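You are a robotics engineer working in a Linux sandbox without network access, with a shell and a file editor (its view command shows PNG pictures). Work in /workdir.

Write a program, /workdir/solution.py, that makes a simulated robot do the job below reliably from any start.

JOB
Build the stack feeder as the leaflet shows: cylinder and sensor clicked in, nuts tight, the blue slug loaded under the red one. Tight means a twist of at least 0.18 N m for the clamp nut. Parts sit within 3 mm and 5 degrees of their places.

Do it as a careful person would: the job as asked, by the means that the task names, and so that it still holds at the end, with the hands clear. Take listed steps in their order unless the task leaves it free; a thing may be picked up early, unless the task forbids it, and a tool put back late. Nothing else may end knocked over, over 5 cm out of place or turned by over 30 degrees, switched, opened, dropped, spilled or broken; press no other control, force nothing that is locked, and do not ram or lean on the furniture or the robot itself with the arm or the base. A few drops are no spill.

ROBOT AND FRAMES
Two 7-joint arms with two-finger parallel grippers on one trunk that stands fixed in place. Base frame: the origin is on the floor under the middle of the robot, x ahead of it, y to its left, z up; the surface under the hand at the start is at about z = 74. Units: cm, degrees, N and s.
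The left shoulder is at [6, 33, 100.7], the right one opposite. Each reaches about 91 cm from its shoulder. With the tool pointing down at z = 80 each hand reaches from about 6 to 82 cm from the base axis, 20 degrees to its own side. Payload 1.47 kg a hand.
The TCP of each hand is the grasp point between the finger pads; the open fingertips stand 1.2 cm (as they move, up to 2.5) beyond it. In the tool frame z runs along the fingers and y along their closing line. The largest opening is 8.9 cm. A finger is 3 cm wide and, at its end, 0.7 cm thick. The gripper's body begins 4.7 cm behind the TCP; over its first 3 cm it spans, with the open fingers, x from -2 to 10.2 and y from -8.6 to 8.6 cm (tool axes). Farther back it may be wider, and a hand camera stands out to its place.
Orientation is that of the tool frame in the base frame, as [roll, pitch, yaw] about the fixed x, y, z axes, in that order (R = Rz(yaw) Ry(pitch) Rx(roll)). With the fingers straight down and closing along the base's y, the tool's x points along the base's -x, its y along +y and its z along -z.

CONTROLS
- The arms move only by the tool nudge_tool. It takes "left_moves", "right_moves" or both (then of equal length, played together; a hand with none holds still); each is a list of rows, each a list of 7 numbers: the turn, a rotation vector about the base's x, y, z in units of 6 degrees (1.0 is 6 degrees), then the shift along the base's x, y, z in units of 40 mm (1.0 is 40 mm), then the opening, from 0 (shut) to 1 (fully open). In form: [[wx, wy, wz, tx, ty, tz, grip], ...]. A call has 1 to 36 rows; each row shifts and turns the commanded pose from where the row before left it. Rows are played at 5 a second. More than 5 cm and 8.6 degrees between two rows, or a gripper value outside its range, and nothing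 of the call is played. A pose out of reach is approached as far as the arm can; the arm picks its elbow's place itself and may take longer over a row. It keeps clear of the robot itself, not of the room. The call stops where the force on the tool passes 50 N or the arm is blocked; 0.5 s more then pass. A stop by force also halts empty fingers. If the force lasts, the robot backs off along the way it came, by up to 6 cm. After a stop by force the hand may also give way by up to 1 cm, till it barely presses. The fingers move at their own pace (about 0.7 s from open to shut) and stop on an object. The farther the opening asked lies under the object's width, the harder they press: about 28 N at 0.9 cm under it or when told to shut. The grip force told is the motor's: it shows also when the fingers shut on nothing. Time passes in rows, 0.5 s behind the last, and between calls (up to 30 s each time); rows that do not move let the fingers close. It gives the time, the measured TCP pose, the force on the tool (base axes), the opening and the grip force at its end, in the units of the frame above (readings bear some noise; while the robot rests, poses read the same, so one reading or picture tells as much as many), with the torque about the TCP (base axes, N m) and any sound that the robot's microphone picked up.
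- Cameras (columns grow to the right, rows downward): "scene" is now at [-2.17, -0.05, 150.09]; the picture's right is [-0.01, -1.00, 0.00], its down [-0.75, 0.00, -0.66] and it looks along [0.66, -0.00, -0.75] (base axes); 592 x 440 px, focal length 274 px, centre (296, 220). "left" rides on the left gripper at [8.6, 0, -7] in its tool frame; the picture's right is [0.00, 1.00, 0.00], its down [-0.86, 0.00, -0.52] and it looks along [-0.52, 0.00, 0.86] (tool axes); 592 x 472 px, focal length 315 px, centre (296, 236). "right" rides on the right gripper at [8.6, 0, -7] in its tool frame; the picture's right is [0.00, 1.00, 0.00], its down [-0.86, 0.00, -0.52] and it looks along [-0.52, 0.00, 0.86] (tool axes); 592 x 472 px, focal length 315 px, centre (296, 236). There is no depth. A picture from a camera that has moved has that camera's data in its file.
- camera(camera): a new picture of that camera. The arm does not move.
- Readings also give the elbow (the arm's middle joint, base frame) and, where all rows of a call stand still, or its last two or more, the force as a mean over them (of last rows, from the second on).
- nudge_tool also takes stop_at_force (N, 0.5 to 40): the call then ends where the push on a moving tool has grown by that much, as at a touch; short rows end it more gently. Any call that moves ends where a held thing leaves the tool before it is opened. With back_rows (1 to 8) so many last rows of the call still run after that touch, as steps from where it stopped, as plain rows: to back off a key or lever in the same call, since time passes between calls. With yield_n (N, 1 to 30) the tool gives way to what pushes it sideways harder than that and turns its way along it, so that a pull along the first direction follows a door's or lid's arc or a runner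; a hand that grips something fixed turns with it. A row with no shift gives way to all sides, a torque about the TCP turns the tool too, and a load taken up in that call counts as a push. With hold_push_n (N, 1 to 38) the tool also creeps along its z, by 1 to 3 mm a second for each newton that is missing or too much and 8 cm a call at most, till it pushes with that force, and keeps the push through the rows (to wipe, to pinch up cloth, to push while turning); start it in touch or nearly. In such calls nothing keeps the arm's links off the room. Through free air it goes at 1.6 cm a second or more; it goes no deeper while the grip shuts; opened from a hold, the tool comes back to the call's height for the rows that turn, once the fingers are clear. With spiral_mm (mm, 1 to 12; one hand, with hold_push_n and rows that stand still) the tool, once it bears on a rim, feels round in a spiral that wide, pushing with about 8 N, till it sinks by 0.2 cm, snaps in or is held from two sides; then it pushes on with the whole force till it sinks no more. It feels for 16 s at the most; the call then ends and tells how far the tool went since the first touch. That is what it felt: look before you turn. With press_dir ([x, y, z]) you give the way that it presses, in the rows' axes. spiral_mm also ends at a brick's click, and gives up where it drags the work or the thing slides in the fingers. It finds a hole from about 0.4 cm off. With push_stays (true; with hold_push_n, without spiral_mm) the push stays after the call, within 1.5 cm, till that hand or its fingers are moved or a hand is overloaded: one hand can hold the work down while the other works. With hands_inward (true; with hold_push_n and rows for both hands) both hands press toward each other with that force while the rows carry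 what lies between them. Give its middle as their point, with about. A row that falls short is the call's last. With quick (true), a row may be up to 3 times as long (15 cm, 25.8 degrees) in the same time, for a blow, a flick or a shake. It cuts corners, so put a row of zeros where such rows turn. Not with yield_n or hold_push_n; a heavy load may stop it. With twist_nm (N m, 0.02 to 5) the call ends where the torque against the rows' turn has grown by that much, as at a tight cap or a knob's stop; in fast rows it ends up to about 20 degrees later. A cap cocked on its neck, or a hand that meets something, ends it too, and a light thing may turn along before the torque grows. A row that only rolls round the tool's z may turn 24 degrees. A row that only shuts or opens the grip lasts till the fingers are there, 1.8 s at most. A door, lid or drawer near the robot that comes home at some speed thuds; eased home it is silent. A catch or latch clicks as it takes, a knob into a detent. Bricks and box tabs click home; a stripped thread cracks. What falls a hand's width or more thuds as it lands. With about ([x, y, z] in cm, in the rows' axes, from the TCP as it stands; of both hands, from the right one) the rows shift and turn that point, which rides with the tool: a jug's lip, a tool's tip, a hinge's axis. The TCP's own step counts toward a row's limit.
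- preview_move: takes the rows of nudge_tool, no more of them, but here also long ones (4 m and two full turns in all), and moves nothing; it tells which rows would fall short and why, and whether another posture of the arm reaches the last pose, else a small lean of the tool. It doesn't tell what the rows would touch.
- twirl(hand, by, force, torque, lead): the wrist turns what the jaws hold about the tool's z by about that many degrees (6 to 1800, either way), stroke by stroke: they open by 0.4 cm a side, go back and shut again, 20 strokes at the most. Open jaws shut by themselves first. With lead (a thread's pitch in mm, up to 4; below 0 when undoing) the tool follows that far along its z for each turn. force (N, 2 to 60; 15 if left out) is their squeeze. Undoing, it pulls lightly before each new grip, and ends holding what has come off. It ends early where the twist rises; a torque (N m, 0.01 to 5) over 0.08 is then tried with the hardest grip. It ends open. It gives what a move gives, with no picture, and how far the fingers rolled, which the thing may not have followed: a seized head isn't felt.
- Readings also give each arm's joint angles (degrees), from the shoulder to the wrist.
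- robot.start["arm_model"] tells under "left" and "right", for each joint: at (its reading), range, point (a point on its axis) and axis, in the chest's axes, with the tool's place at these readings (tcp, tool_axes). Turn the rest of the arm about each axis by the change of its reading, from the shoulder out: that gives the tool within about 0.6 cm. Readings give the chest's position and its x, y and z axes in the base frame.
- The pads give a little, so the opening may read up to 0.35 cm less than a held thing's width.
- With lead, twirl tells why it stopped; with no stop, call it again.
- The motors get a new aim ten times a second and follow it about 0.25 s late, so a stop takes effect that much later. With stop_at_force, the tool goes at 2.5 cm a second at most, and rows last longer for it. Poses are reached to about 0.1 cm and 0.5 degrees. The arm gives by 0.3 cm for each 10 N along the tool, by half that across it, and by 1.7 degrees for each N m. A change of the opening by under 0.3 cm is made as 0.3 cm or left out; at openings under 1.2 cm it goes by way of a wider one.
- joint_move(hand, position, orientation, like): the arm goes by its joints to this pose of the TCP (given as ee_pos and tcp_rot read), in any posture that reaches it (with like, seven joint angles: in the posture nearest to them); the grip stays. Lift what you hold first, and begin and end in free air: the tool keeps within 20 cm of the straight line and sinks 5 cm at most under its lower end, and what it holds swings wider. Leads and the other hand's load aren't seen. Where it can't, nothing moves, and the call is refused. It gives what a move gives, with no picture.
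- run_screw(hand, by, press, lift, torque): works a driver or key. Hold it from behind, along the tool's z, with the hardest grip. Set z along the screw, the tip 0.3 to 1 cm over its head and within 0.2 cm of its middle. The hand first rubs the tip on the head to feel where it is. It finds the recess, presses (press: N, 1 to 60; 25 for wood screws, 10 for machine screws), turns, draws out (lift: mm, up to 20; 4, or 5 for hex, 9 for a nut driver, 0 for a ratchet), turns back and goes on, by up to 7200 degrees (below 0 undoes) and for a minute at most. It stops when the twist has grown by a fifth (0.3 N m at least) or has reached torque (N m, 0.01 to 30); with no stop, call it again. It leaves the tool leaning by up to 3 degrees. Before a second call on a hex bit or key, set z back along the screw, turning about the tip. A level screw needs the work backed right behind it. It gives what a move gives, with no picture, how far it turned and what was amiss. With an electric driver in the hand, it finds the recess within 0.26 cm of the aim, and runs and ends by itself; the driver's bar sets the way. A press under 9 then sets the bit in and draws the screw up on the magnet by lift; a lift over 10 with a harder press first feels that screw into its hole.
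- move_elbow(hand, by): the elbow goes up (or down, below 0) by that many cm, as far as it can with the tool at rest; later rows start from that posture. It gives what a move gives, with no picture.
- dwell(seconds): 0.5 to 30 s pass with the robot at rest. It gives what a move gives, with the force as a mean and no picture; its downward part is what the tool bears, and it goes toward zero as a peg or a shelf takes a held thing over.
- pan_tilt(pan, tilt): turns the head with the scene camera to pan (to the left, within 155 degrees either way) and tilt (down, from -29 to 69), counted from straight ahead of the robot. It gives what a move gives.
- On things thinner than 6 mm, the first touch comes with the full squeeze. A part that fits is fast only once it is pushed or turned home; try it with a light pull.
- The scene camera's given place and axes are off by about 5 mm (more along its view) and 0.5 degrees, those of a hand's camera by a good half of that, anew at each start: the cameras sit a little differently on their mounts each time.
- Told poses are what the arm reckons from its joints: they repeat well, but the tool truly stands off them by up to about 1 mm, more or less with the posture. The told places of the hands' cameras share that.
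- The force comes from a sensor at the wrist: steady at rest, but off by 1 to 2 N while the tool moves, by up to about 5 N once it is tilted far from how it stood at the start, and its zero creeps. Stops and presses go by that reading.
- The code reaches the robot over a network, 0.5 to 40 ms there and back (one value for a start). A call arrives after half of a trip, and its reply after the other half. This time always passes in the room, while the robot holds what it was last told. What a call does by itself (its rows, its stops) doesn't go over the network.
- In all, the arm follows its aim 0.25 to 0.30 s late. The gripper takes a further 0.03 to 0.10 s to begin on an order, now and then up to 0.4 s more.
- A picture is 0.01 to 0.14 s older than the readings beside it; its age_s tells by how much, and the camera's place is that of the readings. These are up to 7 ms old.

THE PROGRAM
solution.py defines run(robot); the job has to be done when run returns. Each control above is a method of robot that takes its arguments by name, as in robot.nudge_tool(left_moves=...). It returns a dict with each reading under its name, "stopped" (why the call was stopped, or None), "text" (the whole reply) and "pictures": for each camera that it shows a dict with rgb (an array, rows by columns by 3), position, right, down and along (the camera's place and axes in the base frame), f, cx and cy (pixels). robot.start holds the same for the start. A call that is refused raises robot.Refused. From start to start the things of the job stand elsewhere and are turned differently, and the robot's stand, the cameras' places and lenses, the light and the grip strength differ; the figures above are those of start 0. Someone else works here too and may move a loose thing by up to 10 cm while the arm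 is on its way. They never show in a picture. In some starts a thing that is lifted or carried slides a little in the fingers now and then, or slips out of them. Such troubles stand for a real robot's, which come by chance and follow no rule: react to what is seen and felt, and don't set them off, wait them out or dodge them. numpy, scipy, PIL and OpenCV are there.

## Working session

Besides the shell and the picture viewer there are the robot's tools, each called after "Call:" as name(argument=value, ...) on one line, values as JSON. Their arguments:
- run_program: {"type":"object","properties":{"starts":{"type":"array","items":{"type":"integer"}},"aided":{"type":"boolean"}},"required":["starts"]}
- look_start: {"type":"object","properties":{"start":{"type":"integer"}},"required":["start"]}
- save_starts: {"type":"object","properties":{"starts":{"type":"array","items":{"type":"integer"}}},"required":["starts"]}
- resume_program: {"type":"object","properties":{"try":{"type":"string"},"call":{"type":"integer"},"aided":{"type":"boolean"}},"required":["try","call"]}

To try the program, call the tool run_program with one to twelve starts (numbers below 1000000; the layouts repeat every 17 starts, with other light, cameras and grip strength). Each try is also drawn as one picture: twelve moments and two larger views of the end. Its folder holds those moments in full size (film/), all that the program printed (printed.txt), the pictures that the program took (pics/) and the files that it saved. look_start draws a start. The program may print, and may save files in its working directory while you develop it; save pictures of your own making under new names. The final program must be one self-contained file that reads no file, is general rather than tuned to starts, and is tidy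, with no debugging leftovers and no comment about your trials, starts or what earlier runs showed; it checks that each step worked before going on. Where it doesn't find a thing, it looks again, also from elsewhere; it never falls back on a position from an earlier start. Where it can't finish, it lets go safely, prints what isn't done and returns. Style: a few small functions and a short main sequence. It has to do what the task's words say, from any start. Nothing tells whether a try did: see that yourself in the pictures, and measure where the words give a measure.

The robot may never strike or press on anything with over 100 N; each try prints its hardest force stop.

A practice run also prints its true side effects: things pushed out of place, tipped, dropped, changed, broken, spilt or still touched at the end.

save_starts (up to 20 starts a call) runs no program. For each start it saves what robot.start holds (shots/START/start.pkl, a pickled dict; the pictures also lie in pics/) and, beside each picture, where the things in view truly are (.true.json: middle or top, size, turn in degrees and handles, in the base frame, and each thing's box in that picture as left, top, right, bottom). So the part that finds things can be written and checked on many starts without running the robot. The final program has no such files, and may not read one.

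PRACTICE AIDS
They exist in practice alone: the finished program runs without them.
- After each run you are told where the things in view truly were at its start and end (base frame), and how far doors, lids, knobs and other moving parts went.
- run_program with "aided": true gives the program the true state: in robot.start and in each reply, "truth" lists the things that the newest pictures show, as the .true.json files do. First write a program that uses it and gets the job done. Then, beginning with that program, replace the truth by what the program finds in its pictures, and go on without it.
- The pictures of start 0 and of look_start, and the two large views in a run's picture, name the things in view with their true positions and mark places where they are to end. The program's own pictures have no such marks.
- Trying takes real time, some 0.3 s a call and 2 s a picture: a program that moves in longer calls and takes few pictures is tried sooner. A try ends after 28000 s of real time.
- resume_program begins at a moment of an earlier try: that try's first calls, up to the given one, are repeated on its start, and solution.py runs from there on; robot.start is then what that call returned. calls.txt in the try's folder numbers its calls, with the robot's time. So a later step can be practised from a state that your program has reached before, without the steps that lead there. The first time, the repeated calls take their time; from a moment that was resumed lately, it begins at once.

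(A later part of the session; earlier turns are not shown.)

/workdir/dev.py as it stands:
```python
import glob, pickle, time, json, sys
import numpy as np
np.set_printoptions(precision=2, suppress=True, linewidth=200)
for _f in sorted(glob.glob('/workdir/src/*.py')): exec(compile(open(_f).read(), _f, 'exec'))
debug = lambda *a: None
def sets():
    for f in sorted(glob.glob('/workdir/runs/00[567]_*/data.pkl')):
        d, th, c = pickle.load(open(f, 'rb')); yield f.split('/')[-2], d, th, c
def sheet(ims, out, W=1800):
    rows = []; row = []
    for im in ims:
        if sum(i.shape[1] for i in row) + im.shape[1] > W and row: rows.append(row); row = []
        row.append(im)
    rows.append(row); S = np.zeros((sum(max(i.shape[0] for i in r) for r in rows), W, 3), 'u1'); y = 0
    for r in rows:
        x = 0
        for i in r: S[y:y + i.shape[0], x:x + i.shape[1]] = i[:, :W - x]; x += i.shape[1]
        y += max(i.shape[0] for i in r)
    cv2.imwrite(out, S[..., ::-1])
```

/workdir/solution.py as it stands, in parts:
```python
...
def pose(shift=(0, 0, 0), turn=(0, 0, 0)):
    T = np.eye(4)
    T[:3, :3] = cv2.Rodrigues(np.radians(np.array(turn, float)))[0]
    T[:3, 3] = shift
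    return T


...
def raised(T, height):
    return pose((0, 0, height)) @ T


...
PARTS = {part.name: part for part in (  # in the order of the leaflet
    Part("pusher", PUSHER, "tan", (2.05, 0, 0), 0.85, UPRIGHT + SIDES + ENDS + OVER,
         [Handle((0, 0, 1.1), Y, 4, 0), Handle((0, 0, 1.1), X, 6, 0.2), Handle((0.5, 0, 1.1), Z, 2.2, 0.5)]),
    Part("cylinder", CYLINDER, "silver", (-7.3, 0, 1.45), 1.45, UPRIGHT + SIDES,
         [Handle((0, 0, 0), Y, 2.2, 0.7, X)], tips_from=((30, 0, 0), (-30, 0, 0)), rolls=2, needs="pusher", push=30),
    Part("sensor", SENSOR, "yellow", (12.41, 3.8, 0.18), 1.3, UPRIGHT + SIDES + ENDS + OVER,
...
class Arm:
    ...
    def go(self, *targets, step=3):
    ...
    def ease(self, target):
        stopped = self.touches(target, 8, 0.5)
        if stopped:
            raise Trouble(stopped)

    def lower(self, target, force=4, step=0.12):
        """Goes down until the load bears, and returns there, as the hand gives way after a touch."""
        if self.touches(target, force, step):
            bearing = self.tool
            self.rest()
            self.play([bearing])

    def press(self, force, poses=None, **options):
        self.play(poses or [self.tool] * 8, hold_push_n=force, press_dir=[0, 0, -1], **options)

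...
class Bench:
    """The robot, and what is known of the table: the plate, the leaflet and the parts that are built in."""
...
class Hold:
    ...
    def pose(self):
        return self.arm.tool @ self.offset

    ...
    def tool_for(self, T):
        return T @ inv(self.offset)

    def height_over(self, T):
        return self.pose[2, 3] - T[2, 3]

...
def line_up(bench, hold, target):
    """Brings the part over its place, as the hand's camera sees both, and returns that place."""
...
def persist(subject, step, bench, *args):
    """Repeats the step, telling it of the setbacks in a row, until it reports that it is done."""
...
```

Call:
run_program(starts=[124,125,126,127,128,129,130,131,132,133,134,135])

```text
start 124: the program ran to its end; ended at 1221 s after 466 calls; force stops 0; side effects: none; picture: runs/049_start124/film.png
truly, at the start (base frame, cm): feed pusher middle [46.2, 34.0, 75.1], turned -66.0 degrees; tube bridge middle [47.4, 1.8, 76.3], turned 82.0 degrees; stack tube middle [57.4, -26.3, 79.0], turned -54.0 degrees; test slug middle [77.6, 11.4, 75.2], turned -42.0 degrees; test slug middle [58.8, -9.3, 75.2], turned 20.0 degrees; feed cylinder middle [61.6, 32.8, 75.3], turned -131.0 degrees; light sensor middle [54.0, 14.6, 74.8], turned 147.0 degrees; clamp nut middle [50.0, -13.0, 75.5], turned -171.0 degrees; clamp nut middle [45.2, -6.2, 75.5], turned -134.0 degrees; camera tray middle [61.5, -44.5, 75.7], turned -90.0 degrees
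truly, at the end (base frame, cm): feed pusher middle [64.5, 8.3, 76.3], turned -90.0 degrees; tube bridge middle [64.6, 3.0, 77.5], turned 90.0 degrees; stack tube middle [64.5, 3.0, 83.7], turned -31.0 degrees; test slug middle [64.6, 3.0, 78.9], turned 12.0 degrees; feed cylinder middle [64.5, 15.9, 77.2], turned -90.0 degrees; light sensor middle [68.3, -2.2, 77.4], turned -91.0 degrees; clamp nut middle [60.3, 3.0, 80.2], turned 168.0 degrees; clamp nut middle [68.7, 3.0, 80.2], turned -143.0 degrees; camera tray middle [61.5, -44.5, 75.7], turned -90.0 degrees
The stack feeder is built.

start 125: the program ran to its end; ended at 1721 s after 710 calls; force stops 0; side effects: none; picture: runs/049_start125/film.png
truly, at the start (base frame, cm): feed pusher middle [47.8, 14.8, 75.1], turned 72.0 degrees; tube bridge middle [49.6, -9.1, 76.3], turned -17.0 degrees; stack tube middle [68.0, -21.0, 79.0], turned 114.0 degrees; test slug middle [56.9, -32.3, 75.2], turned -169.0 degrees; test slug middle [64.2, -30.1, 75.2], turned -27.0 degrees; feed cylinder middle [69.4, 24.6, 75.3], turned 2.0 degrees; light sensor middle [68.7, 38.8, 74.8], turned 133.0 degrees; clamp nut middle [51.0, -18.8, 75.5], turned 144.0 degrees; clamp nut middle [61.0, -19.5, 75.5], turned 114.0 degrees
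truly, at the end (base frame, cm): feed pusher middle [64.5, -1.8, 76.3], turned -90.0 degrees; tube bridge middle [64.6, -7.0, 77.5], turned -90.0 degrees; stack tube middle [64.6, -7.0, 83.7], turned 119.0 degrees; test slug middle [64.5, -7.0, 76.4], turned -148.0 degrees; test slug middle [64.6, -7.0, 78.9], turned -11.0 degrees; feed cylinder middle [64.5, 5.9, 77.2], turned -90.0 degrees; light sensor middle [68.3, -12.2, 77.4], turned -90.0 degrees; clamp nut middle [68.7, -7.0, 80.2], turned 137.0 degrees; clamp nut middle [60.3, -7.0, 80.2], turned 103.0 degrees; camera tray middle [61.5, -54.5, 75.7], turned -90.0 degrees
Setback with the cylinder: stopped in row 13 (left hand): the held thing left the tool; the commanded pose is now the measured one.
Setback with the pusher: it is nowhere to be seen.
Setback with the bridge: stopped in row 5 (right hand): the held thing left the tool; the commanded pose is now the measured one.
Setback with the blue slug: stopped in row 3 (right hand): the held thing left the tool; the commanded pose is now the measured one.
The stack feeder is built.

start 126: the program ran to its end; ended at 788 s after 328 calls; force stops 0; side effects: none; picture: runs/049_start126/film.png
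truly, at the start (base frame, cm): feed pusher middle [44.6, 11.5, 75.1], turned -35.0 degrees; tube bridge middle [53.7, -15.4, 76.3], turned -51.0 degrees; stack tube middle [65.2, -14.7, 79.0], turned -28.0 degrees; test slug middle [46.5, -2.6, 75.2], turned 111.0 degrees; test slug middle [40.3, 19.2, 75.2], turned -70.0 degrees; feed cylinder middle [57.0, 31.2, 75.3], turned 17.0 degrees; light sensor middle [46.7, 24.3, 74.8], turned -44.0 degrees; clamp nut middle [66.6, -7.7, 75.5], turned 68.0 degrees; clamp nut middle [39.8, -16.5, 75.5], turned -158.0 degrees
truly, at the end (base frame, cm): feed pusher middle [59.5, 7.8, 76.3], turned -90.0 degrees; tube bridge middle [53.7, -15.4, 76.3], turned -51.0 degrees; stack tube middle [65.2, -14.7, 79.0], turned -28.0 degrees; test slug middle [46.5, -2.6, 75.2], turned 111.0 degrees; test slug middle [40.3, 19.2, 75.2], turned -70.0 degrees; feed cylinder middle [59.5, 15.6, 77.6], turned -90.0 degrees; light sensor middle [46.7, 24.3, 74.8], turned -44.0 degrees; clamp nut middle [66.6, -7.7, 75.5], turned 68.0 degrees; clamp nut middle [39.8, -16.5, 75.5], turned -158.0 degrees; camera tray middle [56.5, -44.5, 75.7], turned -90.0 degrees
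Setback with the cylinder: it does not click in.
Setback with the cylinder: stopped in row 7 (left hand): the held thing left the tool; the commanded pose is now the measured one.
Setback with the cylinder: no hand can get at it.
Setback with the cylinder: no hand can get at it.
Setback with the cylinder: stopped in row 4 (right hand): the held thing left the tool; the commanded pose is now the measured one.
Setback with the cylinder: stopped in row 10 (left hand): the held thing left the tool; the commanded pose is now the measured one.
Setback with the cylinder: it does not click in.
Giving up: it does not click in. Not done: cylinder, sensor, bridge, near nut, far nut, tube, blue slug, red slug.

start 127: the program ran to its end; ended at 1292 s after 511 calls; force stops 0; side effects: none; picture: runs/049_start127/film.png
truly, at the start (base frame, cm): feed pusher middle [48.7, 12.1, 75.1], turned -153.0 degrees; tube bridge middle [60.5, -24.9, 76.3], turned 102.0 degrees; stack tube middle [49.2, -18.5, 79.0], turned 94.0 degrees; test slug middle [47.8, -26.5, 75.2], turned -56.0 degrees; test slug middle [48.4, -6.4, 75.2], turned 159.0 degrees; feed cylinder middle [72.7, 21.0, 75.3], turned 50.0 degrees; light sensor middle [48.8, 5.3, 74.8], turned 39.0 degrees; clamp nut middle [54.4, 1.5, 75.5], turned -30.0 degrees; clamp nut middle [71.1, -19.0, 75.5], turned -24.0 degrees
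truly, at the end (base frame, cm): feed pusher middle [64.4, -1.8, 76.3], turned -90.0 degrees; tube bridge middle [64.4, -7.0, 77.5], turned 90.0 degrees; stack tube middle [64.5, -7.0, 83.7], turned 86.0 degrees; test slug middle [64.4, -7.0, 78.9], turned 155.0 degrees; feed cylinder middle [64.5, 5.9, 77.2], turned -90.0 degrees; light sensor middle [68.3, -12.2, 77.4], turned -89.0 degrees; clamp nut middle [68.7, -7.0, 80.2], turned -70.0 degrees; clamp nut middle [60.3, -7.0, 80.2], turned -27.0 degrees; camera tray middle [61.5, -54.5, 75.7], turned -90.0 degrees
The stack feeder is built.

start 128: the program ran to its end; ended at 1366 s after 548 calls; force stops 0; side effects: none; picture: runs/049_start128/film.png
truly, at the start (base frame, cm): feed pusher middle [73.5, 28.5, 75.1], turned -45.0 degrees; tube bridge middle [62.6, -12.7, 76.3], turned 20.0 degrees; stack tube middle [75.0, -14.6, 79.0], turned 125.0 degrees; test slug middle [53.6, 12.2, 75.2], turned -94.0 degrees; test slug middle [53.8, 0.2, 75.2], turned 65.0 degrees; feed cylinder middle [59.1, 42.0, 75.3], turned 169.0 degrees; light sensor middle [46.9, 17.8, 74.8], turned 128.0 degrees; clamp nut middle [57.8, 29.2, 75.5], turned 95.0 degrees; clamp nut middle [75.5, -7.1, 75.5], turned 84.0 degrees
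truly, at the end (base frame, cm): feed pusher middle [64.5, 8.2, 76.3], turned -90.0 degrees; tube bridge middle [64.5, 3.0, 77.5], turned 90.0 degrees; stack tube middle [64.5, 3.0, 83.7], turned 141.0 degrees; test slug middle [64.6, 2.9, 78.9], turned -21.0 degrees; feed cylinder middle [64.5, 15.9, 77.2], turned -90.0 degrees; light sensor middle [68.3, -2.2, 77.4], turned -90.0 degrees; clamp nut middle [60.3, 3.0, 80.2], turned 43.0 degrees; clamp nut middle [68.7, 3.0, 80.2], turned 22.0 degrees; camera tray middle [61.5, -44.5, 75.7], turned -90.0 degrees
Setback with the cylinder: it has been moved.
The stack feeder is built.

start 129: the program ran to its end; ended at 1606 s after 635 calls; force stops 0; side effects: none; picture: runs/049_start129/film.png
truly, at the start (base frame, cm): feed pusher middle [58.1, 7.3, 75.1], turned -50.0 degrees; tube bridge middle [66.4, -29.7, 76.3], turned 93.0 degrees; stack tube middle [79.7, -32.7, 79.0], turned 131.0 degrees; test slug middle [54.8, -19.8, 75.2], turned 69.0 degrees; test slug middle [55.2, -37.2, 75.2], turned -164.0 degrees; feed cylinder middle [75.5, 25.9, 75.3], turned 101.0 degrees; light sensor middle [66.6, 23.3, 74.8], turned 126.0 degrees; clamp nut middle [70.5, 14.1, 75.5], turned -66.0 degrees; clamp nut middle [60.3, -13.4, 75.5], turned -63.0 degrees
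truly, at the end (base frame, cm): feed pusher middle [69.5, -6.8, 76.3], turned -90.0 degrees; tube bridge middle [69.5, -12.0, 77.5], turned 90.0 degrees; stack tube middle [69.5, -12.0, 83.7], turned 156.0 degrees; test slug middle [69.4, -11.8, 76.4], turned 80.0 degrees; feed cylinder middle [69.5, 0.9, 77.2], turned -90.0 degrees; light sensor middle [73.3, -17.2, 77.4], turned -90.0 degrees; clamp nut middle [65.3, -12.0, 80.2], turned -121.0 degrees; clamp nut middle [73.7, -12.0, 80.2], turned -80.0 degrees
Setback with the pusher: stopped in row 3 (right hand): the held thing left the tool; the commanded pose is now the measured one.
Setback with the cylinder: stopped in row 3 (left hand): the held thing left the tool; the commanded pose is now the measured one.
Setback with the cylinder: stopped in row 5 (left hand): the held thing left the tool; the commanded pose is now the measured one.
Setback with the cylinder: stopped in row 3 (left hand): the held thing left the tool; the commanded pose is now the measured one.
Setback with the cylinder: it has been moved.
The stack feeder is built.

start 130: the program ran to its end; ended at 1294 s after 505 calls; force stops 0; side effects: none; picture: runs/049_start130/film.png
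truly, at the start (base frame, cm): feed pusher middle [72.1, 30.0, 75.1], turned -100.0 degrees; tube bridge middle [53.9, -20.8, 76.3], turned -139.0 degrees; stack tube middle [62.0, -34.9, 79.0], turned 171.0 degrees; test slug middle [46.0, 12.6, 75.2], turned -38.0 degrees; test slug middle [47.4, -33.3, 75.2], turned 36.0 degrees; feed cylinder middle [57.5, 18.6, 75.3], turned -144.0 degrees; light sensor middle [52.2, -6.6, 74.8], turned -33.0 degrees; clamp nut middle [75.1, 7.7, 75.5], turned -117.0 degrees; clamp nut middle [78.5, -20.1, 75.5], turned 155.0 degrees; camera tray middle [61.5, -54.5, 75.7], turned -90.0 degrees
truly, at the end (base frame, cm): feed pusher middle [64.5, -1.8, 76.3], turned -90.0 degrees; tube bridge middle [64.6, -7.0, 77.5], turned -90.0 degrees; stack tube middle [64.6, -7.0, 83.7], turned -171.0 degrees; test slug middle [64.5, -6.8, 76.4], turned -73.0 degrees; feed cylinder middle [64.5, 5.9, 77.2], turned -90.0 degrees; light sensor middle [68.3, -12.2, 77.4], turned -90.0 degrees; clamp nut middle [68.7, -7.0, 80.2], turned -133.0 degrees; clamp nut middle [60.3, -7.0, 80.2], turned 139.0 degrees; camera tray middle [61.5, -54.5, 75.7], turned -90.0 degrees
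Setback with the bridge: stopped in row 5 (right hand): the held thing left the tool; the commanded pose is now the measured one.
Setback with the near nut: it has been moved.
The stack feeder is built.

start 131: the program ran to its end; ended at 1943 s after 792 calls; force stops 0; side effects: none; picture: runs/049_start131/film.png
truly, at the start (base frame, cm): feed pusher middle [48.8, 10.4, 75.1], turned -99.0 degrees; tube bridge middle [68.1, -30.1, 76.3], turned 148.0 degrees; stack tube middle [46.2, -15.7, 79.0], turned 154.0 degrees; test slug middle [55.9, -30.1, 75.2], turned 116.0 degrees; test slug middle [77.5, -7.9, 75.2], turned 148.0 degrees; feed cylinder middle [50.7, 31.8, 75.3], turned 15.0 degrees; light sensor middle [61.5, 35.7, 74.8], turned -49.0 degrees; clamp nut middle [45.4, 1.1, 75.5], turned 60.0 degrees; clamp nut middle [48.6, -25.0, 75.5], turned -126.0 degrees
truly, at the end (base frame, cm): feed pusher middle [64.5, -1.8, 76.3], turned -90.0 degrees; tube bridge middle [64.5, -7.0, 77.5], turned 90.0 degrees; stack tube middle [64.5, -6.9, 83.7], turned 156.0 degrees; test slug middle [64.4, -7.1, 76.4], turned 168.0 degrees; test slug middle [64.5, -6.9, 78.9], turned 178.0 degrees; feed cylinder middle [64.5, 5.9, 77.2], turned -90.0 degrees; light sensor middle [68.3, -12.2, 77.4], turned -89.0 degrees; clamp nut middle [60.3, -7.0, 80.2], turned 14.0 degrees; camera tray middle [61.5, -54.5, 75.7], turned -90.0 degrees
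Setback with the cylinder: stopped in row 8 (left hand): the held thing left the tool; the commanded pose is now the measured one.
Setback with the cylinder: stopped in row 12 (left hand): the held thing left the tool; the commanded pose is now the measured one.
Setback with the cylinder: stopped in row 16 (left hand): the held thing left the tool; the commanded pose is now the measured one.
Setback with the blue slug: stopped in row 10 (right hand): the held thing left the tool; the commanded pose is now the measured one.
Setback with the red slug: it is nowhere to be seen.
The stack feeder is built.

start 132: the program ran to its end; ended at 1297 s after 507 calls; force stops 0; side effects: none; picture: runs/049_start132/film.png
truly, at the start (base frame, cm): feed pusher middle [46.6, 17.6, 75.1], turned -42.0 degrees; tube bridge middle [52.6, -26.3, 76.3], turned -77.0 degrees; stack tube middle [76.3, -34.6, 79.0], turned 77.0 degrees; test slug middle [73.3, -26.6, 75.2], turned -178.0 degrees; test slug middle [76.7, -17.1, 75.2], turned -122.0 degrees; feed cylinder middle [58.7, 24.0, 75.3], turned 102.0 degrees; light sensor middle [50.5, -0.6, 74.8], turned 90.0 degrees; clamp nut middle [50.4, -8.3, 75.5], turned 108.0 degrees; clamp nut middle [50.9, 10.6, 75.5], turned -20.0 degrees
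truly, at the end (base frame, cm): feed pusher middle [64.5, -1.8, 76.3], turned -90.0 degrees; tube bridge middle [64.6, -7.0, 77.5], turned -90.0 degrees; stack tube middle [64.6, -7.0, 83.7], turned 101.0 degrees; test slug middle [64.6, -6.9, 78.9], turned -100.0 degrees; feed cylinder middle [64.5, 5.9, 77.2], turned -90.0 degrees; light sensor middle [68.3, -12.2, 77.4], turned -90.0 degrees; clamp nut middle [60.3, -7.0, 80.2], turned 82.0 degrees; clamp nut middle [68.7, -7.0, 80.2], turned -71.0 degrees; camera tray middle [61.5, -54.5, 75.7], turned -90.0 degrees
The stack feeder is built.

start 133: the program ran to its end; ended at 1297 s after 526 calls; force stops 0; side effects: none; picture: runs/049_start133/film.png
truly, at the start (base frame, cm): feed pusher middle [59.8, 16.0, 75.1], turned -99.0 degrees; tube bridge middle [75.9, -29.7, 76.3], turned 141.0 degrees; stack tube middle [50.5, -34.1, 79.0], turned -13.0 degrees; test slug middle [53.1, -8.0, 75.2], turned 61.0 degrees; test slug middle [75.1, -15.0, 75.2], turned 175.0 degrees; feed cylinder middle [44.2, 26.0, 75.3], turned -91.0 degrees; light sensor middle [55.4, -1.1, 74.8], turned -64.0 degrees; clamp nut middle [59.0, -32.9, 75.5], turned 148.0 degrees; clamp nut middle [53.3, -27.9, 75.5], turned 106.0 degrees; camera tray middle [61.5, -59.5, 75.7], turned -90.0 degrees
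truly, at the end (base frame, cm): feed pusher middle [64.4, -6.8, 76.3], turned -90.0 degrees; tube bridge middle [64.5, -11.9, 77.5], turned 90.0 degrees; stack tube middle [64.5, -11.9, 83.7], turned 20.0 degrees; test slug middle [64.4, -11.9, 78.9], turned -113.0 degrees; feed cylinder middle [64.5, 0.9, 77.2], turned -90.0 degrees; light sensor middle [68.3, -17.2, 77.4], turned -90.0 degrees; clamp nut middle [60.3, -12.0, 80.2], turned 149.0 degrees; clamp nut middle [68.7, -12.0, 80.2], turned 52.0 degrees; camera tray middle [61.5, -59.5, 75.7], turned -90.0 degrees
Setback with the red slug: it is nowhere to be seen.
The stack feeder is built.

start 134: the program ran to its end; ended at 1155 s after 458 calls; force stops 0; side effects: none; picture: runs/049_start134/film.png
truly, at the start (base frame, cm): feed pusher middle [45.8, 25.3, 75.1], turned 152.0 degrees; tube bridge middle [59.2, -18.4, 76.3], turned 106.0 degrees; stack tube middle [75.0, -25.4, 79.0], turned -127.0 degrees; test slug middle [48.2, 2.9, 75.2], turned -170.0 degrees; test slug middle [69.2, -11.2, 75.2], turned -95.0 degrees; feed cylinder middle [55.4, 35.8, 75.3], turned -44.0 degrees; light sensor middle [39.6, 20.2, 74.8], turned -177.0 degrees; clamp nut middle [49.1, -16.5, 75.5], turned 108.0 degrees; clamp nut middle [40.6, -1.3, 75.5], turned -57.0 degrees
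truly, at the end (base frame, cm): feed pusher middle [59.5, 3.2, 76.3], turned -90.0 degrees; tube bridge middle [59.5, -2.0, 77.5], turned 90.0 degrees; stack tube middle [59.5, -2.0, 83.7], turned -113.0 degrees; test slug middle [59.4, -2.0, 76.4], turned 179.0 degrees; feed cylinder middle [59.5, 10.9, 77.2], turned -90.0 degrees; light sensor middle [63.3, -7.2, 77.4], turned -91.0 degrees; clamp nut middle [55.3, -2.0, 80.2], turned 88.0 degrees; clamp nut middle [63.7, -2.0, 80.2], turned -104.0 degrees; camera tray middle [56.5, -49.5, 75.7], turned -90.0 degrees
The stack feeder is built.

start 135: the program ran to its end; ended at 1342 s after 532 calls; force stops 0; side effects: none; picture: runs/049_start135/film.png
truly, at the start (base frame, cm): feed pusher middle [54.3, 15.7, 75.1], turned -86.0 degrees; tube bridge middle [63.2, -24.3, 76.3], turned -117.0 degrees; stack tube middle [59.2, -9.5, 79.0], turned 178.0 degrees; test slug middle [61.3, 25.4, 75.2], turned 0.0 degrees; test slug middle [55.0, 7.0, 75.2], turned 46.0 degrees; feed cylinder middle [61.4, 43.3, 75.3], turned -25.0 degrees; light sensor middle [68.2, 30.0, 74.8], turned 77.0 degrees; clamp nut middle [69.7, -12.3, 75.5], turned 55.0 degrees; clamp nut middle [49.8, -17.5, 75.5], turned 127.0 degrees
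truly, at the end (base frame, cm): feed pusher middle [69.5, 8.1, 76.3], turned -90.0 degrees; tube bridge middle [69.4, 3.0, 77.5], turned -90.0 degrees; stack tube middle [69.5, 3.0, 83.7], turned -169.0 degrees; test slug middle [69.5, 3.1, 78.9], turned 53.0 degrees; feed cylinder middle [69.5, 15.9, 77.2], turned -90.0 degrees; light sensor middle [73.3, -2.2, 77.4], turned -90.0 degrees; clamp nut middle [73.7, 3.0, 80.2], turned -2.0 degrees; clamp nut middle [65.3, 3.0, 80.2], turned 96.0 degrees; camera tray middle [66.5, -44.5, 75.7], turned -90.0 degrees
The stack feeder is built.
```

```bash
cd /workdir; cat pics.py; ls runs/049_start126 runs/049_start126/pics | head -80; cut -c1-150 runs/049_start126/calls.txt | sed -n '60,330p' | awk '{$1=$1};1' | cut -c1-110 | grep -v 'dwell' | head -150
```

```text
from dev import *
d, a, b = 'runs/' + sys.argv[1], int(sys.argv[2]), int(sys.argv[3])
calls = [l.split() for l in open(d + '/calls.txt') if 'camera' in l]
pics = [f for f in sorted(glob.glob(d + '/pics/*.png')) if '/000_' not in f]
ims = []
for c, f in zip(calls, pics):
    if a <= float(c[1]) <= b:
        im = cv2.resize(cv2.imread(f)[..., ::-1], (296, 236), interpolation=cv2.INTER_AREA).copy()
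        cv2.putText(im, f'{c[0]} {c[1]}', (2, 14), 0, 0.5, (255, 255, 0), 1); ims.append(im)
sheet(ims, 'v/a.png', 296 * 6)
runs/049_start126:
calls.txt
film
film.png
pics
printed.txt
solution.py

runs/049_start126/pics:
000_left.json
000_left.png
000_right.json
000_right.png
000_scene.json
000_scene.png
005_scene.json
005_scene.png
009_left.json
009_left.png
013_left.json
013_left.png
016_left.json
016_left.png
020_left.json
020_left.png
026_right.json
026_right.png
030_right.json
030_right.png
033_right.json
033_right.png
037_right.json
037_right.png
040_scene.json
040_scene.png
041_scene.json
041_scene.png
045_left.json
045_left.png
050_left.json
050_left.png
054_left.json
054_left.png
064_left.json
064_left.png
067_left.json
067_left.png
077_left.json
077_left.png
083_left.json
083_left.png
087_scene.json
087_scene.png
090_left.json
090_left.png
096_left.json
096_left.png
100_left.json
100_left.png
109_left.json
109_left.png
120_scene.json
120_scene.png
123_left.json
123_left.png
128_left.json
128_left.png
133_left.json
133_left.png
142_left.json
142_left.png
145_left.json
145_left.png
155_left.json
155_left.png
158_left.json
158_left.png
176_left.json
176_left.png
180_left.json
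61 108.8 s camera
62 116.6 s nudge_tool
63 117.7 s nudge_tool
64 118.4 s nudge_tool
66 119.4 s camera
67 123.8 s nudge_tool
68 129.0 s joint_move
69 129.0 s camera
70 132.7 s nudge_tool
72 133.7 s camera
73 141.5 s nudge_tool
74 142.4 s nudge_tool
75 143.2 s nudge_tool
77 144.2 s camera
78 153.4 s nudge_tool
80 154.4 s camera
81 155.6 s nudge_tool
82 158.3 s nudge_tool
83 159.3 s nudge_tool
84 160.4 s nudge_tool
85 163.2 s nudge_tool
86 165.1 s nudge_tool
88 166.1 s camera
89 168.2 s nudge_tool
90 171.0 s nudge_tool
92 172.8 s nudge_tool
93 173.7 s nudge_tool
94 175.5 s nudge_tool
95 179.3 s nudge_tool
96 182.2 s joint_move
97 182.3 s camera
98 187.1 s nudge_tool
100 188.1 s camera
101 195.9 s nudge_tool
102 196.6 s nudge_tool
104 197.6 s camera
105 205.2 s nudge_tool
106 205.9 s nudge_tool
108 206.9 s camera
109 207.9 s nudge_tool
110 210.4 s nudge_tool
111 211.4 s nudge_tool
112 212.5 s nudge_tool
113 216.1 s nudge_tool
114 217.4 s nudge_tool
116 218.4 s camera
117 220.4 s nudge_tool
119 221.5 s camera
120 225.2 s nudge_tool
122 226.9 s nudge_tool
123 238.7 s nudge_tool
124 239.9 s nudge_tool
125 241.0 s nudge_tool
126 242.1 s nudge_tool
128 243.1 s camera
129 245.0 s nudge_tool
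131 246.0 s camera
132 249.9 s nudge_tool
134 251.6 s nudge_tool
135 258.6 s nudge_tool
136 259.5 s nudge_tool
137 261.2 s nudge_tool
138 262.4 s nudge_tool
139 265.3 s nudge_tool
140 266.5 s nudge_tool
141 269.9 s nudge_tool
142 272.0 s nudge_tool
143 274.1 s nudge_tool
144 279.1 s nudge_tool
146 280.1 s camera
147 287.9 s nudge_tool
148 288.6 s nudge_tool
150 289.6 s camera
151 293.6 s nudge_tool
152 298.8 s joint_move
153 298.8 s camera
154 303.0 s nudge_tool
156 304.0 s camera
157 311.7 s nudge_tool
158 312.7 s nudge_tool
160 313.7 s camera
161 339.0 s nudge_tool
162 339.7 s nudge_tool
163 340.6 s nudge_tool
165 341.6 s camera
166 342.8 s nudge_tool
167 345.4 s nudge_tool
168 346.3 s nudge_tool
169 347.4 s nudge_tool
170 349.5 s nudge_tool
171 350.7 s nudge_tool
172 352.2 s nudge_tool
173 356.0 s nudge_tool
174 358.0 s joint_move
175 358.0 s camera
176 362.5 s nudge_tool
178 363.5 s camera
179 371.3 s nudge_tool
180 372.2 s nudge_tool
182 373.3 s camera
183 392.3 s nudge_tool
185 393.3 s camera
186 401.1 s nudge_tool
187 402.0 s nudge_tool
189 403.0 s camera
190 419.6 s nudge_tool
192 420.6 s camera
193 428.4 s nudge_tool
194 429.1 s nudge_tool
196 430.1 s camera
197 434.8 s nudge_tool
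198 440.9 s joint_move
199 440.9 s camera
200 444.9 s nudge_tool
202 445.9 s camera
203 453.7 s nudge_tool
204 454.4 s nudge_tool
206 455.4 s camera
207 471.4 s nudge_tool
209 472.4 s camera
210 480.1 s nudge_tool
211 480.9 s nudge_tool
213 481.9 s camera
214 500.6 s nudge_tool
215 502.1 s joint_move
216 502.1 s camera
217 506.0 s nudge_tool
219 507.1 s camera
220 514.8 s nudge_tool
221 515.5 s nudge_tool
223 516.6 s camera
224 531.4 s nudge_tool
226 532.4 s camera
227 540.2 s nudge_tool
228 541.1 s nudge_tool
229 541.9 s nudge_tool
231 542.9 s camera
232 560.3 s nudge_tool
233 561.8 s joint_move
234 567.4 s nudge_tool
235 568.3 s nudge_tool
237 569.3 s camera
238 570.5 s nudge_tool
239 573.2 s nudge_tool
240 574.2 s nudge_tool
241 575.3 s nudge_tool
242 576.5 s nudge_tool
243 577.7 s nudge_tool
244 579.4 s nudge_tool
245 584.4 s nudge_tool
```

View /workdir/runs/049_start126/film.png

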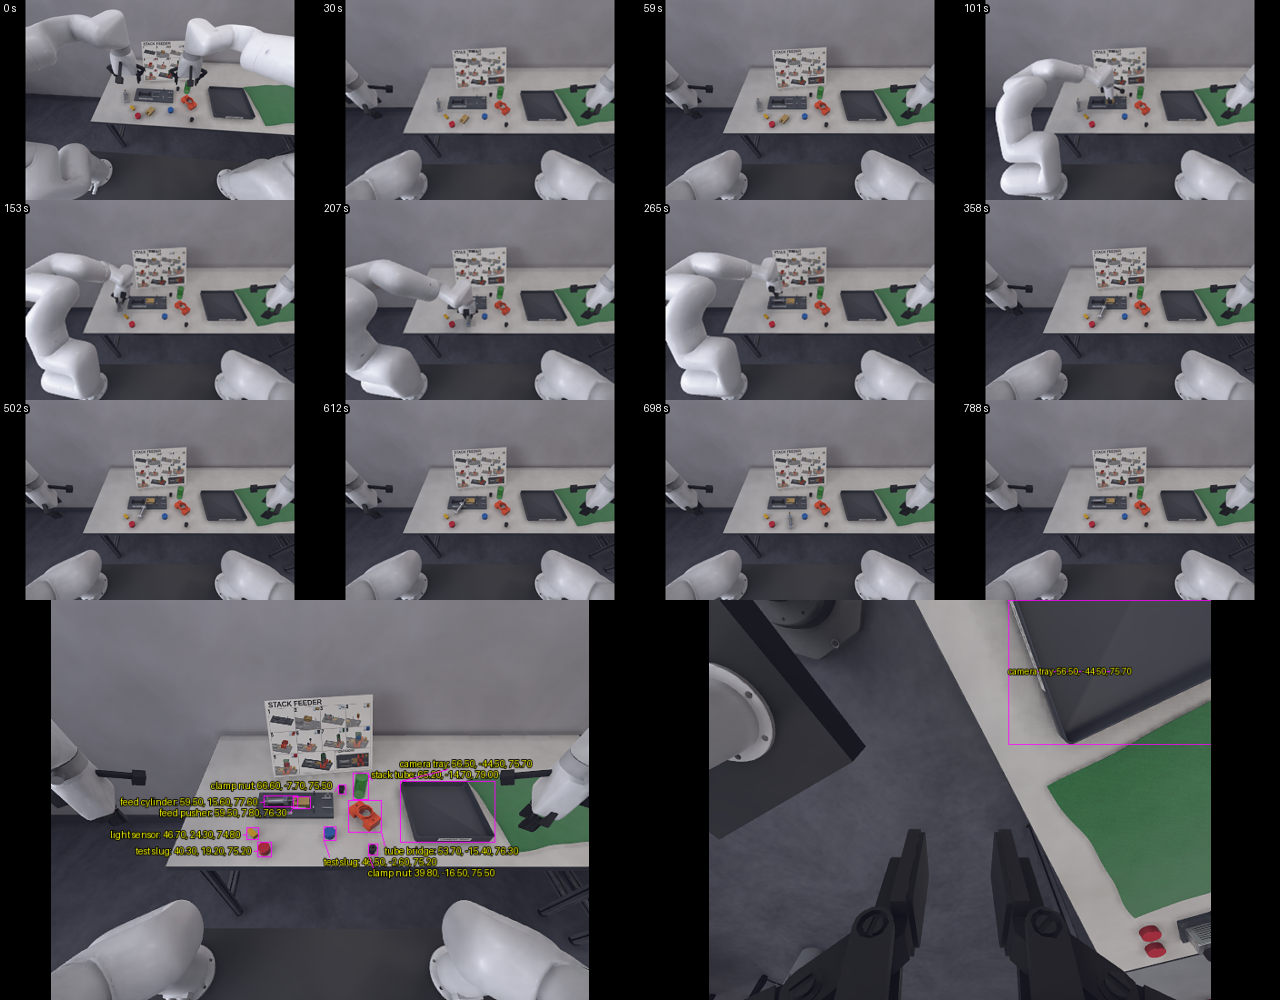

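```bash
cd /workdir && python pics.py 049_start126 195 480 && sed -n '245,330p' runs/049_start126/calls.txt | awk '{$1=$1};1' | tr '\n' ';'
```

```text
245 584.4 s nudge_tool;246 585.7 s joint_move;247 589.9 s nudge_tool;248 590.9 s dwell;249 590.9 s camera;250 598.7 s nudge_tool;251 599.6 s nudge_tool;252 601.3 s nudge_tool;253 602.3 s dwell;254 602.4 s camera;255 606.2 s nudge_tool;256 611.5 s joint_move;257 611.5 s camera;258 615.5 s nudge_tool;259 616.5 s dwell;260 616.5 s camera;261 624.3 s nudge_tool;262 625.0 s nudge_tool;263 626.0 s dwell;264 626.0 s camera;265 642.4 s nudge_tool;266 643.4 s dwell;267 643.4 s camera;268 651.1 s nudge_tool;269 651.9 s nudge_tool;270 652.9 s dwell;271 652.9 s camera;272 673.5 s nudge_tool;273 674.2 s nudge_tool;274 675.2 s dwell;275 675.2 s camera;276 676.2 s nudge_tool;277 678.9 s nudge_tool;278 679.9 s nudge_tool;279 681.0 s nudge_tool;280 684.6 s nudge_tool;281 686.9 s nudge_tool;282 688.0 s nudge_tool;283 689.5 s nudge_tool;284 693.7 s nudge_tool;285 697.9 s joint_move;286 697.9 s camera;287 702.8 s nudge_tool;288 703.8 s dwell;289 703.8 s camera;290 711.5 s nudge_tool;291 712.5 s nudge_tool;292 713.2 s nudge_tool;293 714.2 s dwell;294 714.2 s camera;295 720.6 s nudge_tool;296 725.7 s joint_move;297 730.8 s nudge_tool;298 731.6 s nudge_tool;299 732.5 s nudge_tool;300 733.5 s dwell;301 733.5 s camera;302 734.7 s nudge_tool;303 737.2 s nudge_tool;304 738.3 s nudge_tool;305 739.5 s nudge_tool;306 743.4 s nudge_tool;307 744.8 s nudge_tool;308 745.8 s dwell;309 745.8 s camera;310 747.4 s nudge_tool;311 748.4 s dwell;312 748.4 s camera;313 751.7 s nudge_tool;314 752.7 s dwell;315 753.5 s nudge_tool;316 757.9 s nudge_tool;317 758.9 s nudge_tool;318 760.5 s nudge_tool;319 766.5 s nudge_tool;320 768.3 s joint_move;321 769.6 s nudge_tool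;322 773.6 s nudge_tool;323 774.7 s nudge_tool;324 777.7 s nudge_tool;325 779.9 s nudge_tool;326 782.0 s nudge_tool;327 785.7 s nudge_tool;328 788.2 s joint_move;
```

View /workdir/v/a.png

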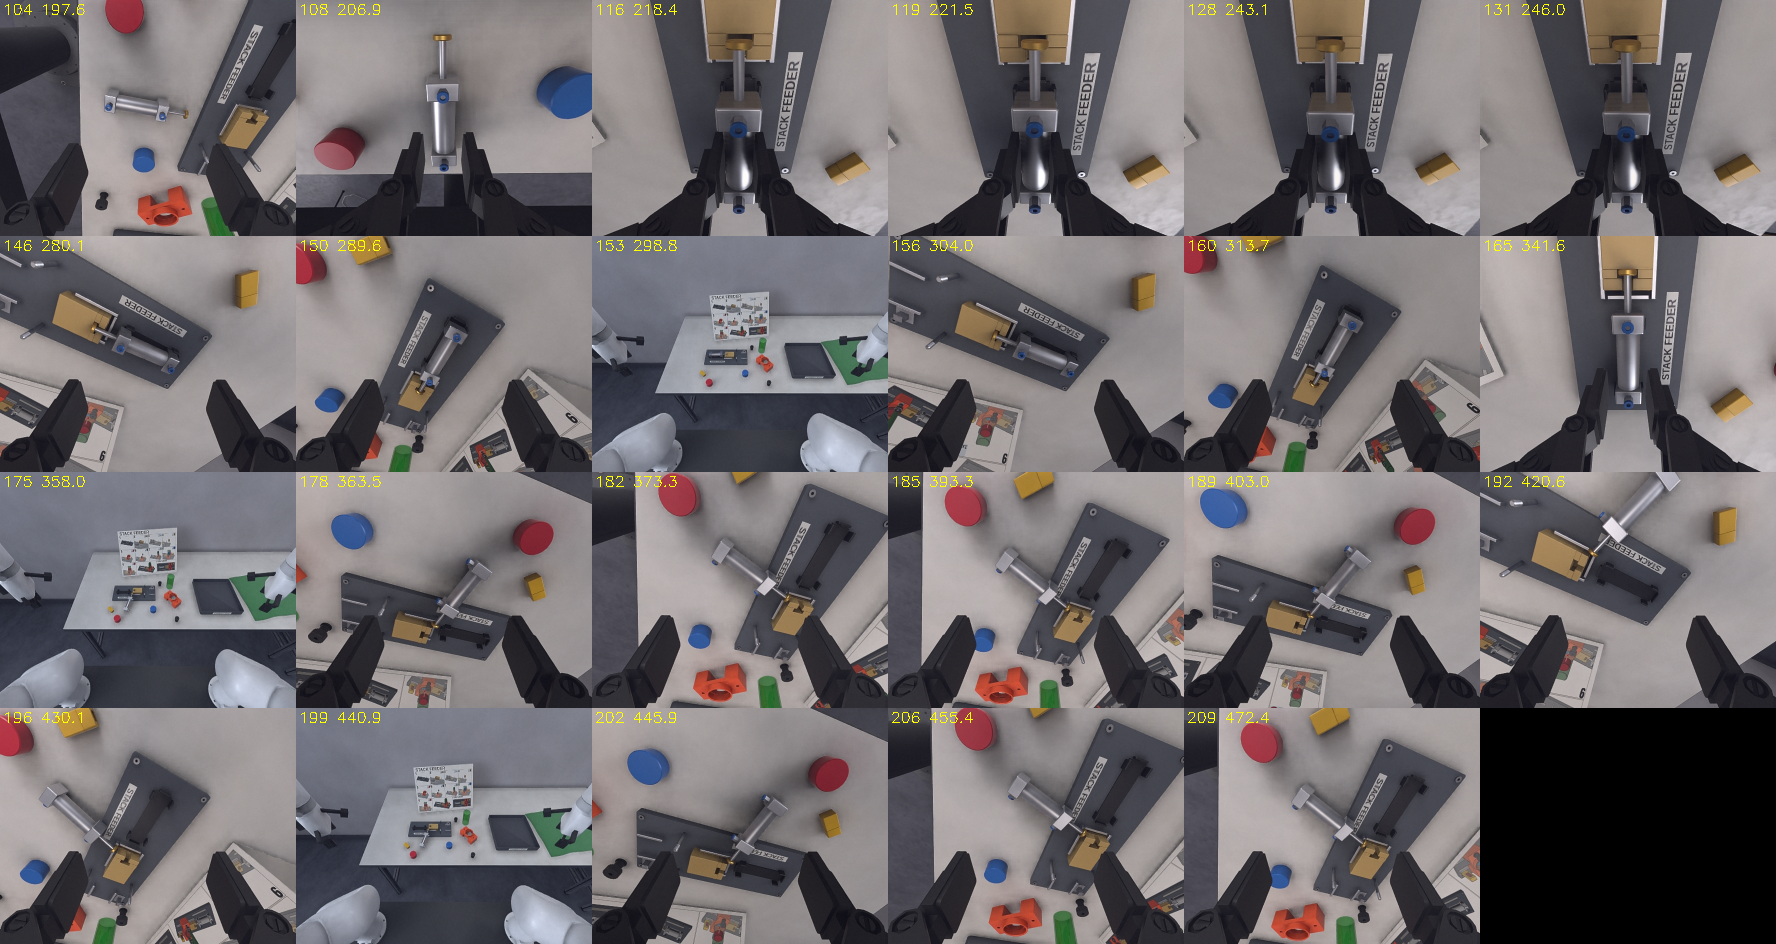

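```bash
cd /workdir && cat t_press.py; cat x_u.py | head -60; for d in runs/03[58]* runs/04[0278]*; do awk -v d=$(basename $d) '/^===== cylinder/{on=1} /^===== sensor/{on=0} on&&/^plan cylinder.*True/{printf " {%s}", $3} on&&/^plan pusher/{p=1} on&&/^plan cyl/{p=0} on&&!p&&/^  lowered/{sub(/  lowered /,""); printf " L%s", $0} on&&!p&&/^  pressed/{sub(/  pressed /,""); printf "P%s", $0} on&&/snap/{printf "*"} on&&/^TROUBLE/{printf " T"} END{print " <" d}' $d/printed.txt; done | sed 's/  */ /g; s/\[ /[/g; s/ \]/]/g' | cut -c1-330
```

```text
import glob, re, sys
for part in sys.argv[1:]:
  print('#', part)
  for f in sorted(glob.glob('runs/03[3-9]*/printed.txt') + glob.glob('runs/04*/printed.txt')):
    cur = None; low = base = hand = None
    for l in open(f):
        if l.startswith('====='): cur = l[6:].split(' [')[0]
        if cur != part: continue
        if l.startswith('  lowered'): low = l[l.index("[") + 1:l.index("]")].split()[-1]
        if l.startswith('  in hand'): hand = l[l.index('truth'):].strip()
        if 'hold_push_n' in l:
            m = re.search(r'first touch: (\[.*?\])', l); sp = re.search(r"spiral_mm': (\d)", l); why = re.search(r'hand\): ([^;|]{0,28})', l)
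            print(f[5:17], 'low', low, 'sp', sp and sp[1], m and m[1], 'snap' if 'snap' in l else '----', why and why[1])
def run(robot):
    robot = resumed(robot)
    bench = bench_from(robot, FIXL, FIXR, PLATE_AT, 1)
    part, arm = PARTS[1], bench.arms[0]
    arm.opening = 0
    place = bench.place_of(part)
    over = raised(place, 1.95)
    grasp = min(part.grasps, key=lambda g: norm(turn_between(arm.tool, over @ g.tool)) + norm((arm.tool - over @ g.tool)[:3, 3]))
    hold = Hold(arm, part, grasp)
    hold.offset = inv(arm.tool) @ over
    hold.measure(); hold.measure()
    target = line_up(bench, hold, place)
    for dx, dy in [(x, y) for x in (-0.2, -0.12, 0, 0.12, 0.2) for y in (-0.12, -0.04, 0.12)]:
        T = target @ pose((dx, dy, 0))
        arm.ease(hold.tool_for(raised(T, 1.9)))
        print('PROBE', dx, dy)
        feel_in(hold, T, 2)
        arm.go(raised(arm.tool, 1.9 - hold.height_over(target)), step=0.5)
        hold.measure()
    hold.measure()
    print(' ' * 2400 + '.')
FIXL, FIXR = ((-0.07, -0.05, 0.32), (-0.36, -0.09, -0.42)), ((0.2, 0.12, 0.06), (-0.1, 0.12, -0.04))
PLATE_AT = pose((64.54, 5.16, 75.2)) @ spin(-90)
 {left} L[0.03 0.1 0.61]P[-0.04 0.06 0.36] L[-0.05 -0.04 0.85]P[-0.01 -0.06 0.29] L[0.02 -0.03 1.]P[0.26 -0.46 0.14]* <035_start60
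 T {left} L[0.04 -0.03 0.96]*P[-0.1 0.03 -0.18] <035_start61
 {left} T {left} L[-0. -0.03 0.15]P[-0.01 0.08 -0.1] T T T T T T <035_start62
 {left} L[0.02 -0.07 0.58]P[0.05 0.08 0.01]* <035_start63
 {left} L[0. 0. 0.18]*P[0.02 0.02 -0.01] <035_start64
 {left} L[0.06 -0.01 0.23]*P[0.04 0. 0.01] <035_start65
 {left} T {left} L[0.06 -0.06 1.41]*P[0.06 -0.01 -0.13] <035_start66
 {left} L[0.05 -0.04 1.]*P[0. -0.03 -0.05] <035_start67
 T {left} L[-0. 0.01 1.]*P[0.04 0. 0.04] <038_start61
 {left} L[-0.03 -0.01 0.2]P[0.01 -0. 0.06]* <038_start62
 {left} T {left} L[0.04 -0.01 0.16]*P[0.04 -0.01 0.03] <038_start68
 {left} L[0.02 -0.03 1.01]*P[0. 0.03 -0.01] <038_start70
 {left} L[0.05 -0.05 0.22]*P[-0.01 -0.02 0.01] <038_start71
 {left} L[0.03 -0.04 0.2]*P[-0.02 -0.03 0.02] <038_start72
 {left} L[0.08 0.03 1.03]P[0.04 0.02 0.42] L[0.04 -0.04 1.03]*P[-0.06 -0.03 -0.11] <038_start73
 {left} T {left} L[-0. -0.06 0.62]P[0.01 0.04 0.]* <038_start74
 {left} L[-0. -0. 0.16]*P[0. 0.02 0.01] <038_start75
 {left} L[0.02 -0.09 0.99]P[0.04 -0. 0.03]* <038_start76
 {left} L[-0.01 0.01 1.05]*P[-0.03 -0.01 -0.02] <038_start77
 {left} L[-0.01 0.02 1.05]*P[0.02 -0.01 0.03] <038_start86
 {left} L[0.01 0.03 1.]P[0.07 -0.01 0.16]* <040_start100
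 {left} T {left} L[0.09 -0.08 1.1]*P[0.01 -0. 0.03] <040_start101
 {left} L[-0.02 0.01 0.59]*P[0.03 -0.02 -0.01] <040_start102
 {left} L[0.04 -0.01 1.01]P[0.02 0.16 0.42] L[0.02 -0.08 0.47]*P[0.05 -0. 0.08] <040_start103
 {left} L[-0.02 -0.11 0.64]*P[0. 0.01 -0.09] <040_start104
 {left} L[0.01 0.04 0.65]*P[0.01 -0.03 0.03] <040_start105
 {left} L[0.15 0. 1.2]P[0.03 0.03 0.46] L[0.01 -0.04 1.]*P[-0.09 -0.05 -0.2] <040_start106
 {left} L[0.04 -0.1 0.67]*P[0. 0. -0.06] <040_start107
 {left} L[0.03 -0.07 0.68]*P[-0. 0.01 -0.12] <040_start108
 {left} L[0.02 -0. 1.01]*P[0.02 0.03 0.03] <040_start109
 {left} L[-0.03 -0.05 0.26]*P[0.01 -0.04 0.02] <040_start110
 {left} L[0.05 -0.01 0.14]*P[0. -0.03 -0.03] <040_start111
 T {left} L[0.04 -0.06 0.65]*P[-0. 0.03 -0.03] <042_start112
 {left} L[0.04 -0.03 1.02]*P[-0.04 -0.04 -0.05] <042_start119
 {left} L[0.03 0.03 0.21]*P[0.02 0.07 -0.04] <042_start120
 {left} L[0.11 0.07 1.28]P[0.03 -0.05 -0.51] T T {left} L[0.02 -0.04 1.2]P[0.04 -0.16 -0.16] T T {right} L[0.03 -0.01 1.3]P[0.06 0.07 0.48] L[0.05 -0.02 1.13]P[0.07 0.07 0.27] L[0.04 -0.05 1.06]P[0.1 0.07 0.28] T {left} L[0. -0.01 1.29]P[0.06 -0.21 -0.28] T {right} L[0.04 0.05 1.14]P[0.05 0.12 0.37] L[0.03 0.03 1.06]P[0.04 0.1 0
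 {left} L[0.06 -0.01 1.32]P[-0.21 0.08 0.14] T {left} L[-0.01 -0.06 1.3]P[0.01 -0.05 0.49] L[0.01 0.01 1.15]P[-0.06 0.15 0.36] L[-0. 0.02 1.01]P[-0.04 0.23 0.74] T {left} L[0.02 -0.02 1.3]P[-0.18 0.38 0.45] L[0.04 -0.05 1.24]P[-0.24 0.03 0.18] T {right} L[0.01 0.01 0.67]P[-0.08 0.02 0.54] L[-0.01 0.01 0.71]P[-0.26 -0.09 0.55] L[
 {left} L[0.1 -0.1 1.31]P[0.03 -0.15 0.49] L[-0.03 0.01 1.16]P[-0.08 0. 0.] T {left} L[-0. -0.09 1.11]P[0.07 -0.21 0.21] T {left} L[0.03 -0.05 1.36]P[-0.15 0.32 0.38] L[0.05 -0.04 1.37]P[-0.05 -0.07 0.51] L[0.09 0.03 1.35]P[-0.08 -0.01 0.57] T {left} L[0.01 -0.03 1.35]P[0.02 -0.18 -0.53] T T {left} L[0.02 0.05 0.65]*P[-0.02 -0.0
 {left} T T T {left} L[0.05 0.04 0.15]P[0.04 0.09 0.01]* <048_start100
 {left} T T {left} L[0.04 -0. 1.07]P[0.04 0.15 0.45] L[-0.02 -0.08 0.31]*P[-0.01 -0.04 -0.05] <048_start103
 {left} T T {left} L[0.03 0.08 1.03]P[0. 0.09 0.39] L[0.11 0.03 1.1]P[0.07 -0.08 0.53] L[0.05 0.03 1.01]P[0.12 -0.05 0.46] T {left} L[0.1 0.09 1.08]*P[-0.03 -0.05 -0.] <048_start105
 {left} T T {left} L[0.07 -0.03 0.23]*P[0.04 0.02 0.06] <048_start110
```

```bash
cd /workdir && cat > x_w.py <<'EOF'
def slide_in(hold, target, force=4):
    for ledge, step in ((0.8, 0.05 * Y), (0.35, 0.1 * X)):
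        trace = []
        for way in [1] * 4 + [-1] * 8:
            if hold.height_over(target) < ledge:
                break
            hold.arm.press(force, [pose(target[:3, :3] @ step * way) @ hold.arm.tool] * 3)
            trace.append(np.round((inv(target) @ hold.pose)[:3, 3], 2).tolist())
        print('  slid', ledge, *trace)
def main(robot):
    bench = Bench(robot)
    persist("base plate", survey, bench)
    persist("pusher", build_in, bench, PARTS["pusher"])
    def probing(bench, hold, target):
        arm = hold.arm
        for dx, dy in [(0, 0), (0.25, 0), (-0.25, 0), (0, 0.12), (0, -0.12), (0.2, 0.12), (-0.2, 0.12), (0.2, -0.12), (-0.2, -0.12)]:
            target = line_up(bench, hold, target)
            T = target @ pose((dx, dy, 0))
            arm.ease(hold.tool_for(raised(T, 1.9)))
            arm.lower(hold.tool_for(raised(T, -0.4)))
            print('PROBE', dx, dy, 'low', (inv(target) @ hold.pose)[:3, 3])
            slide_in(hold, target)
            print('  RESULT', (inv(target) @ hold.pose)[:3, 3], bench.clicked)
            arm.go(raised(arm.tool, 1.9 - hold.height_over(target)), step=0.5)
        real_insert(bench, hold, target)
    global insert
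    real_insert, insert = insert, probing
    persist("cylinder", build_in, bench, PARTS["cylinder"])
EOF
cat src/*.py x_dev.py x_w.py > solution.py
```

```text
(no output)
```

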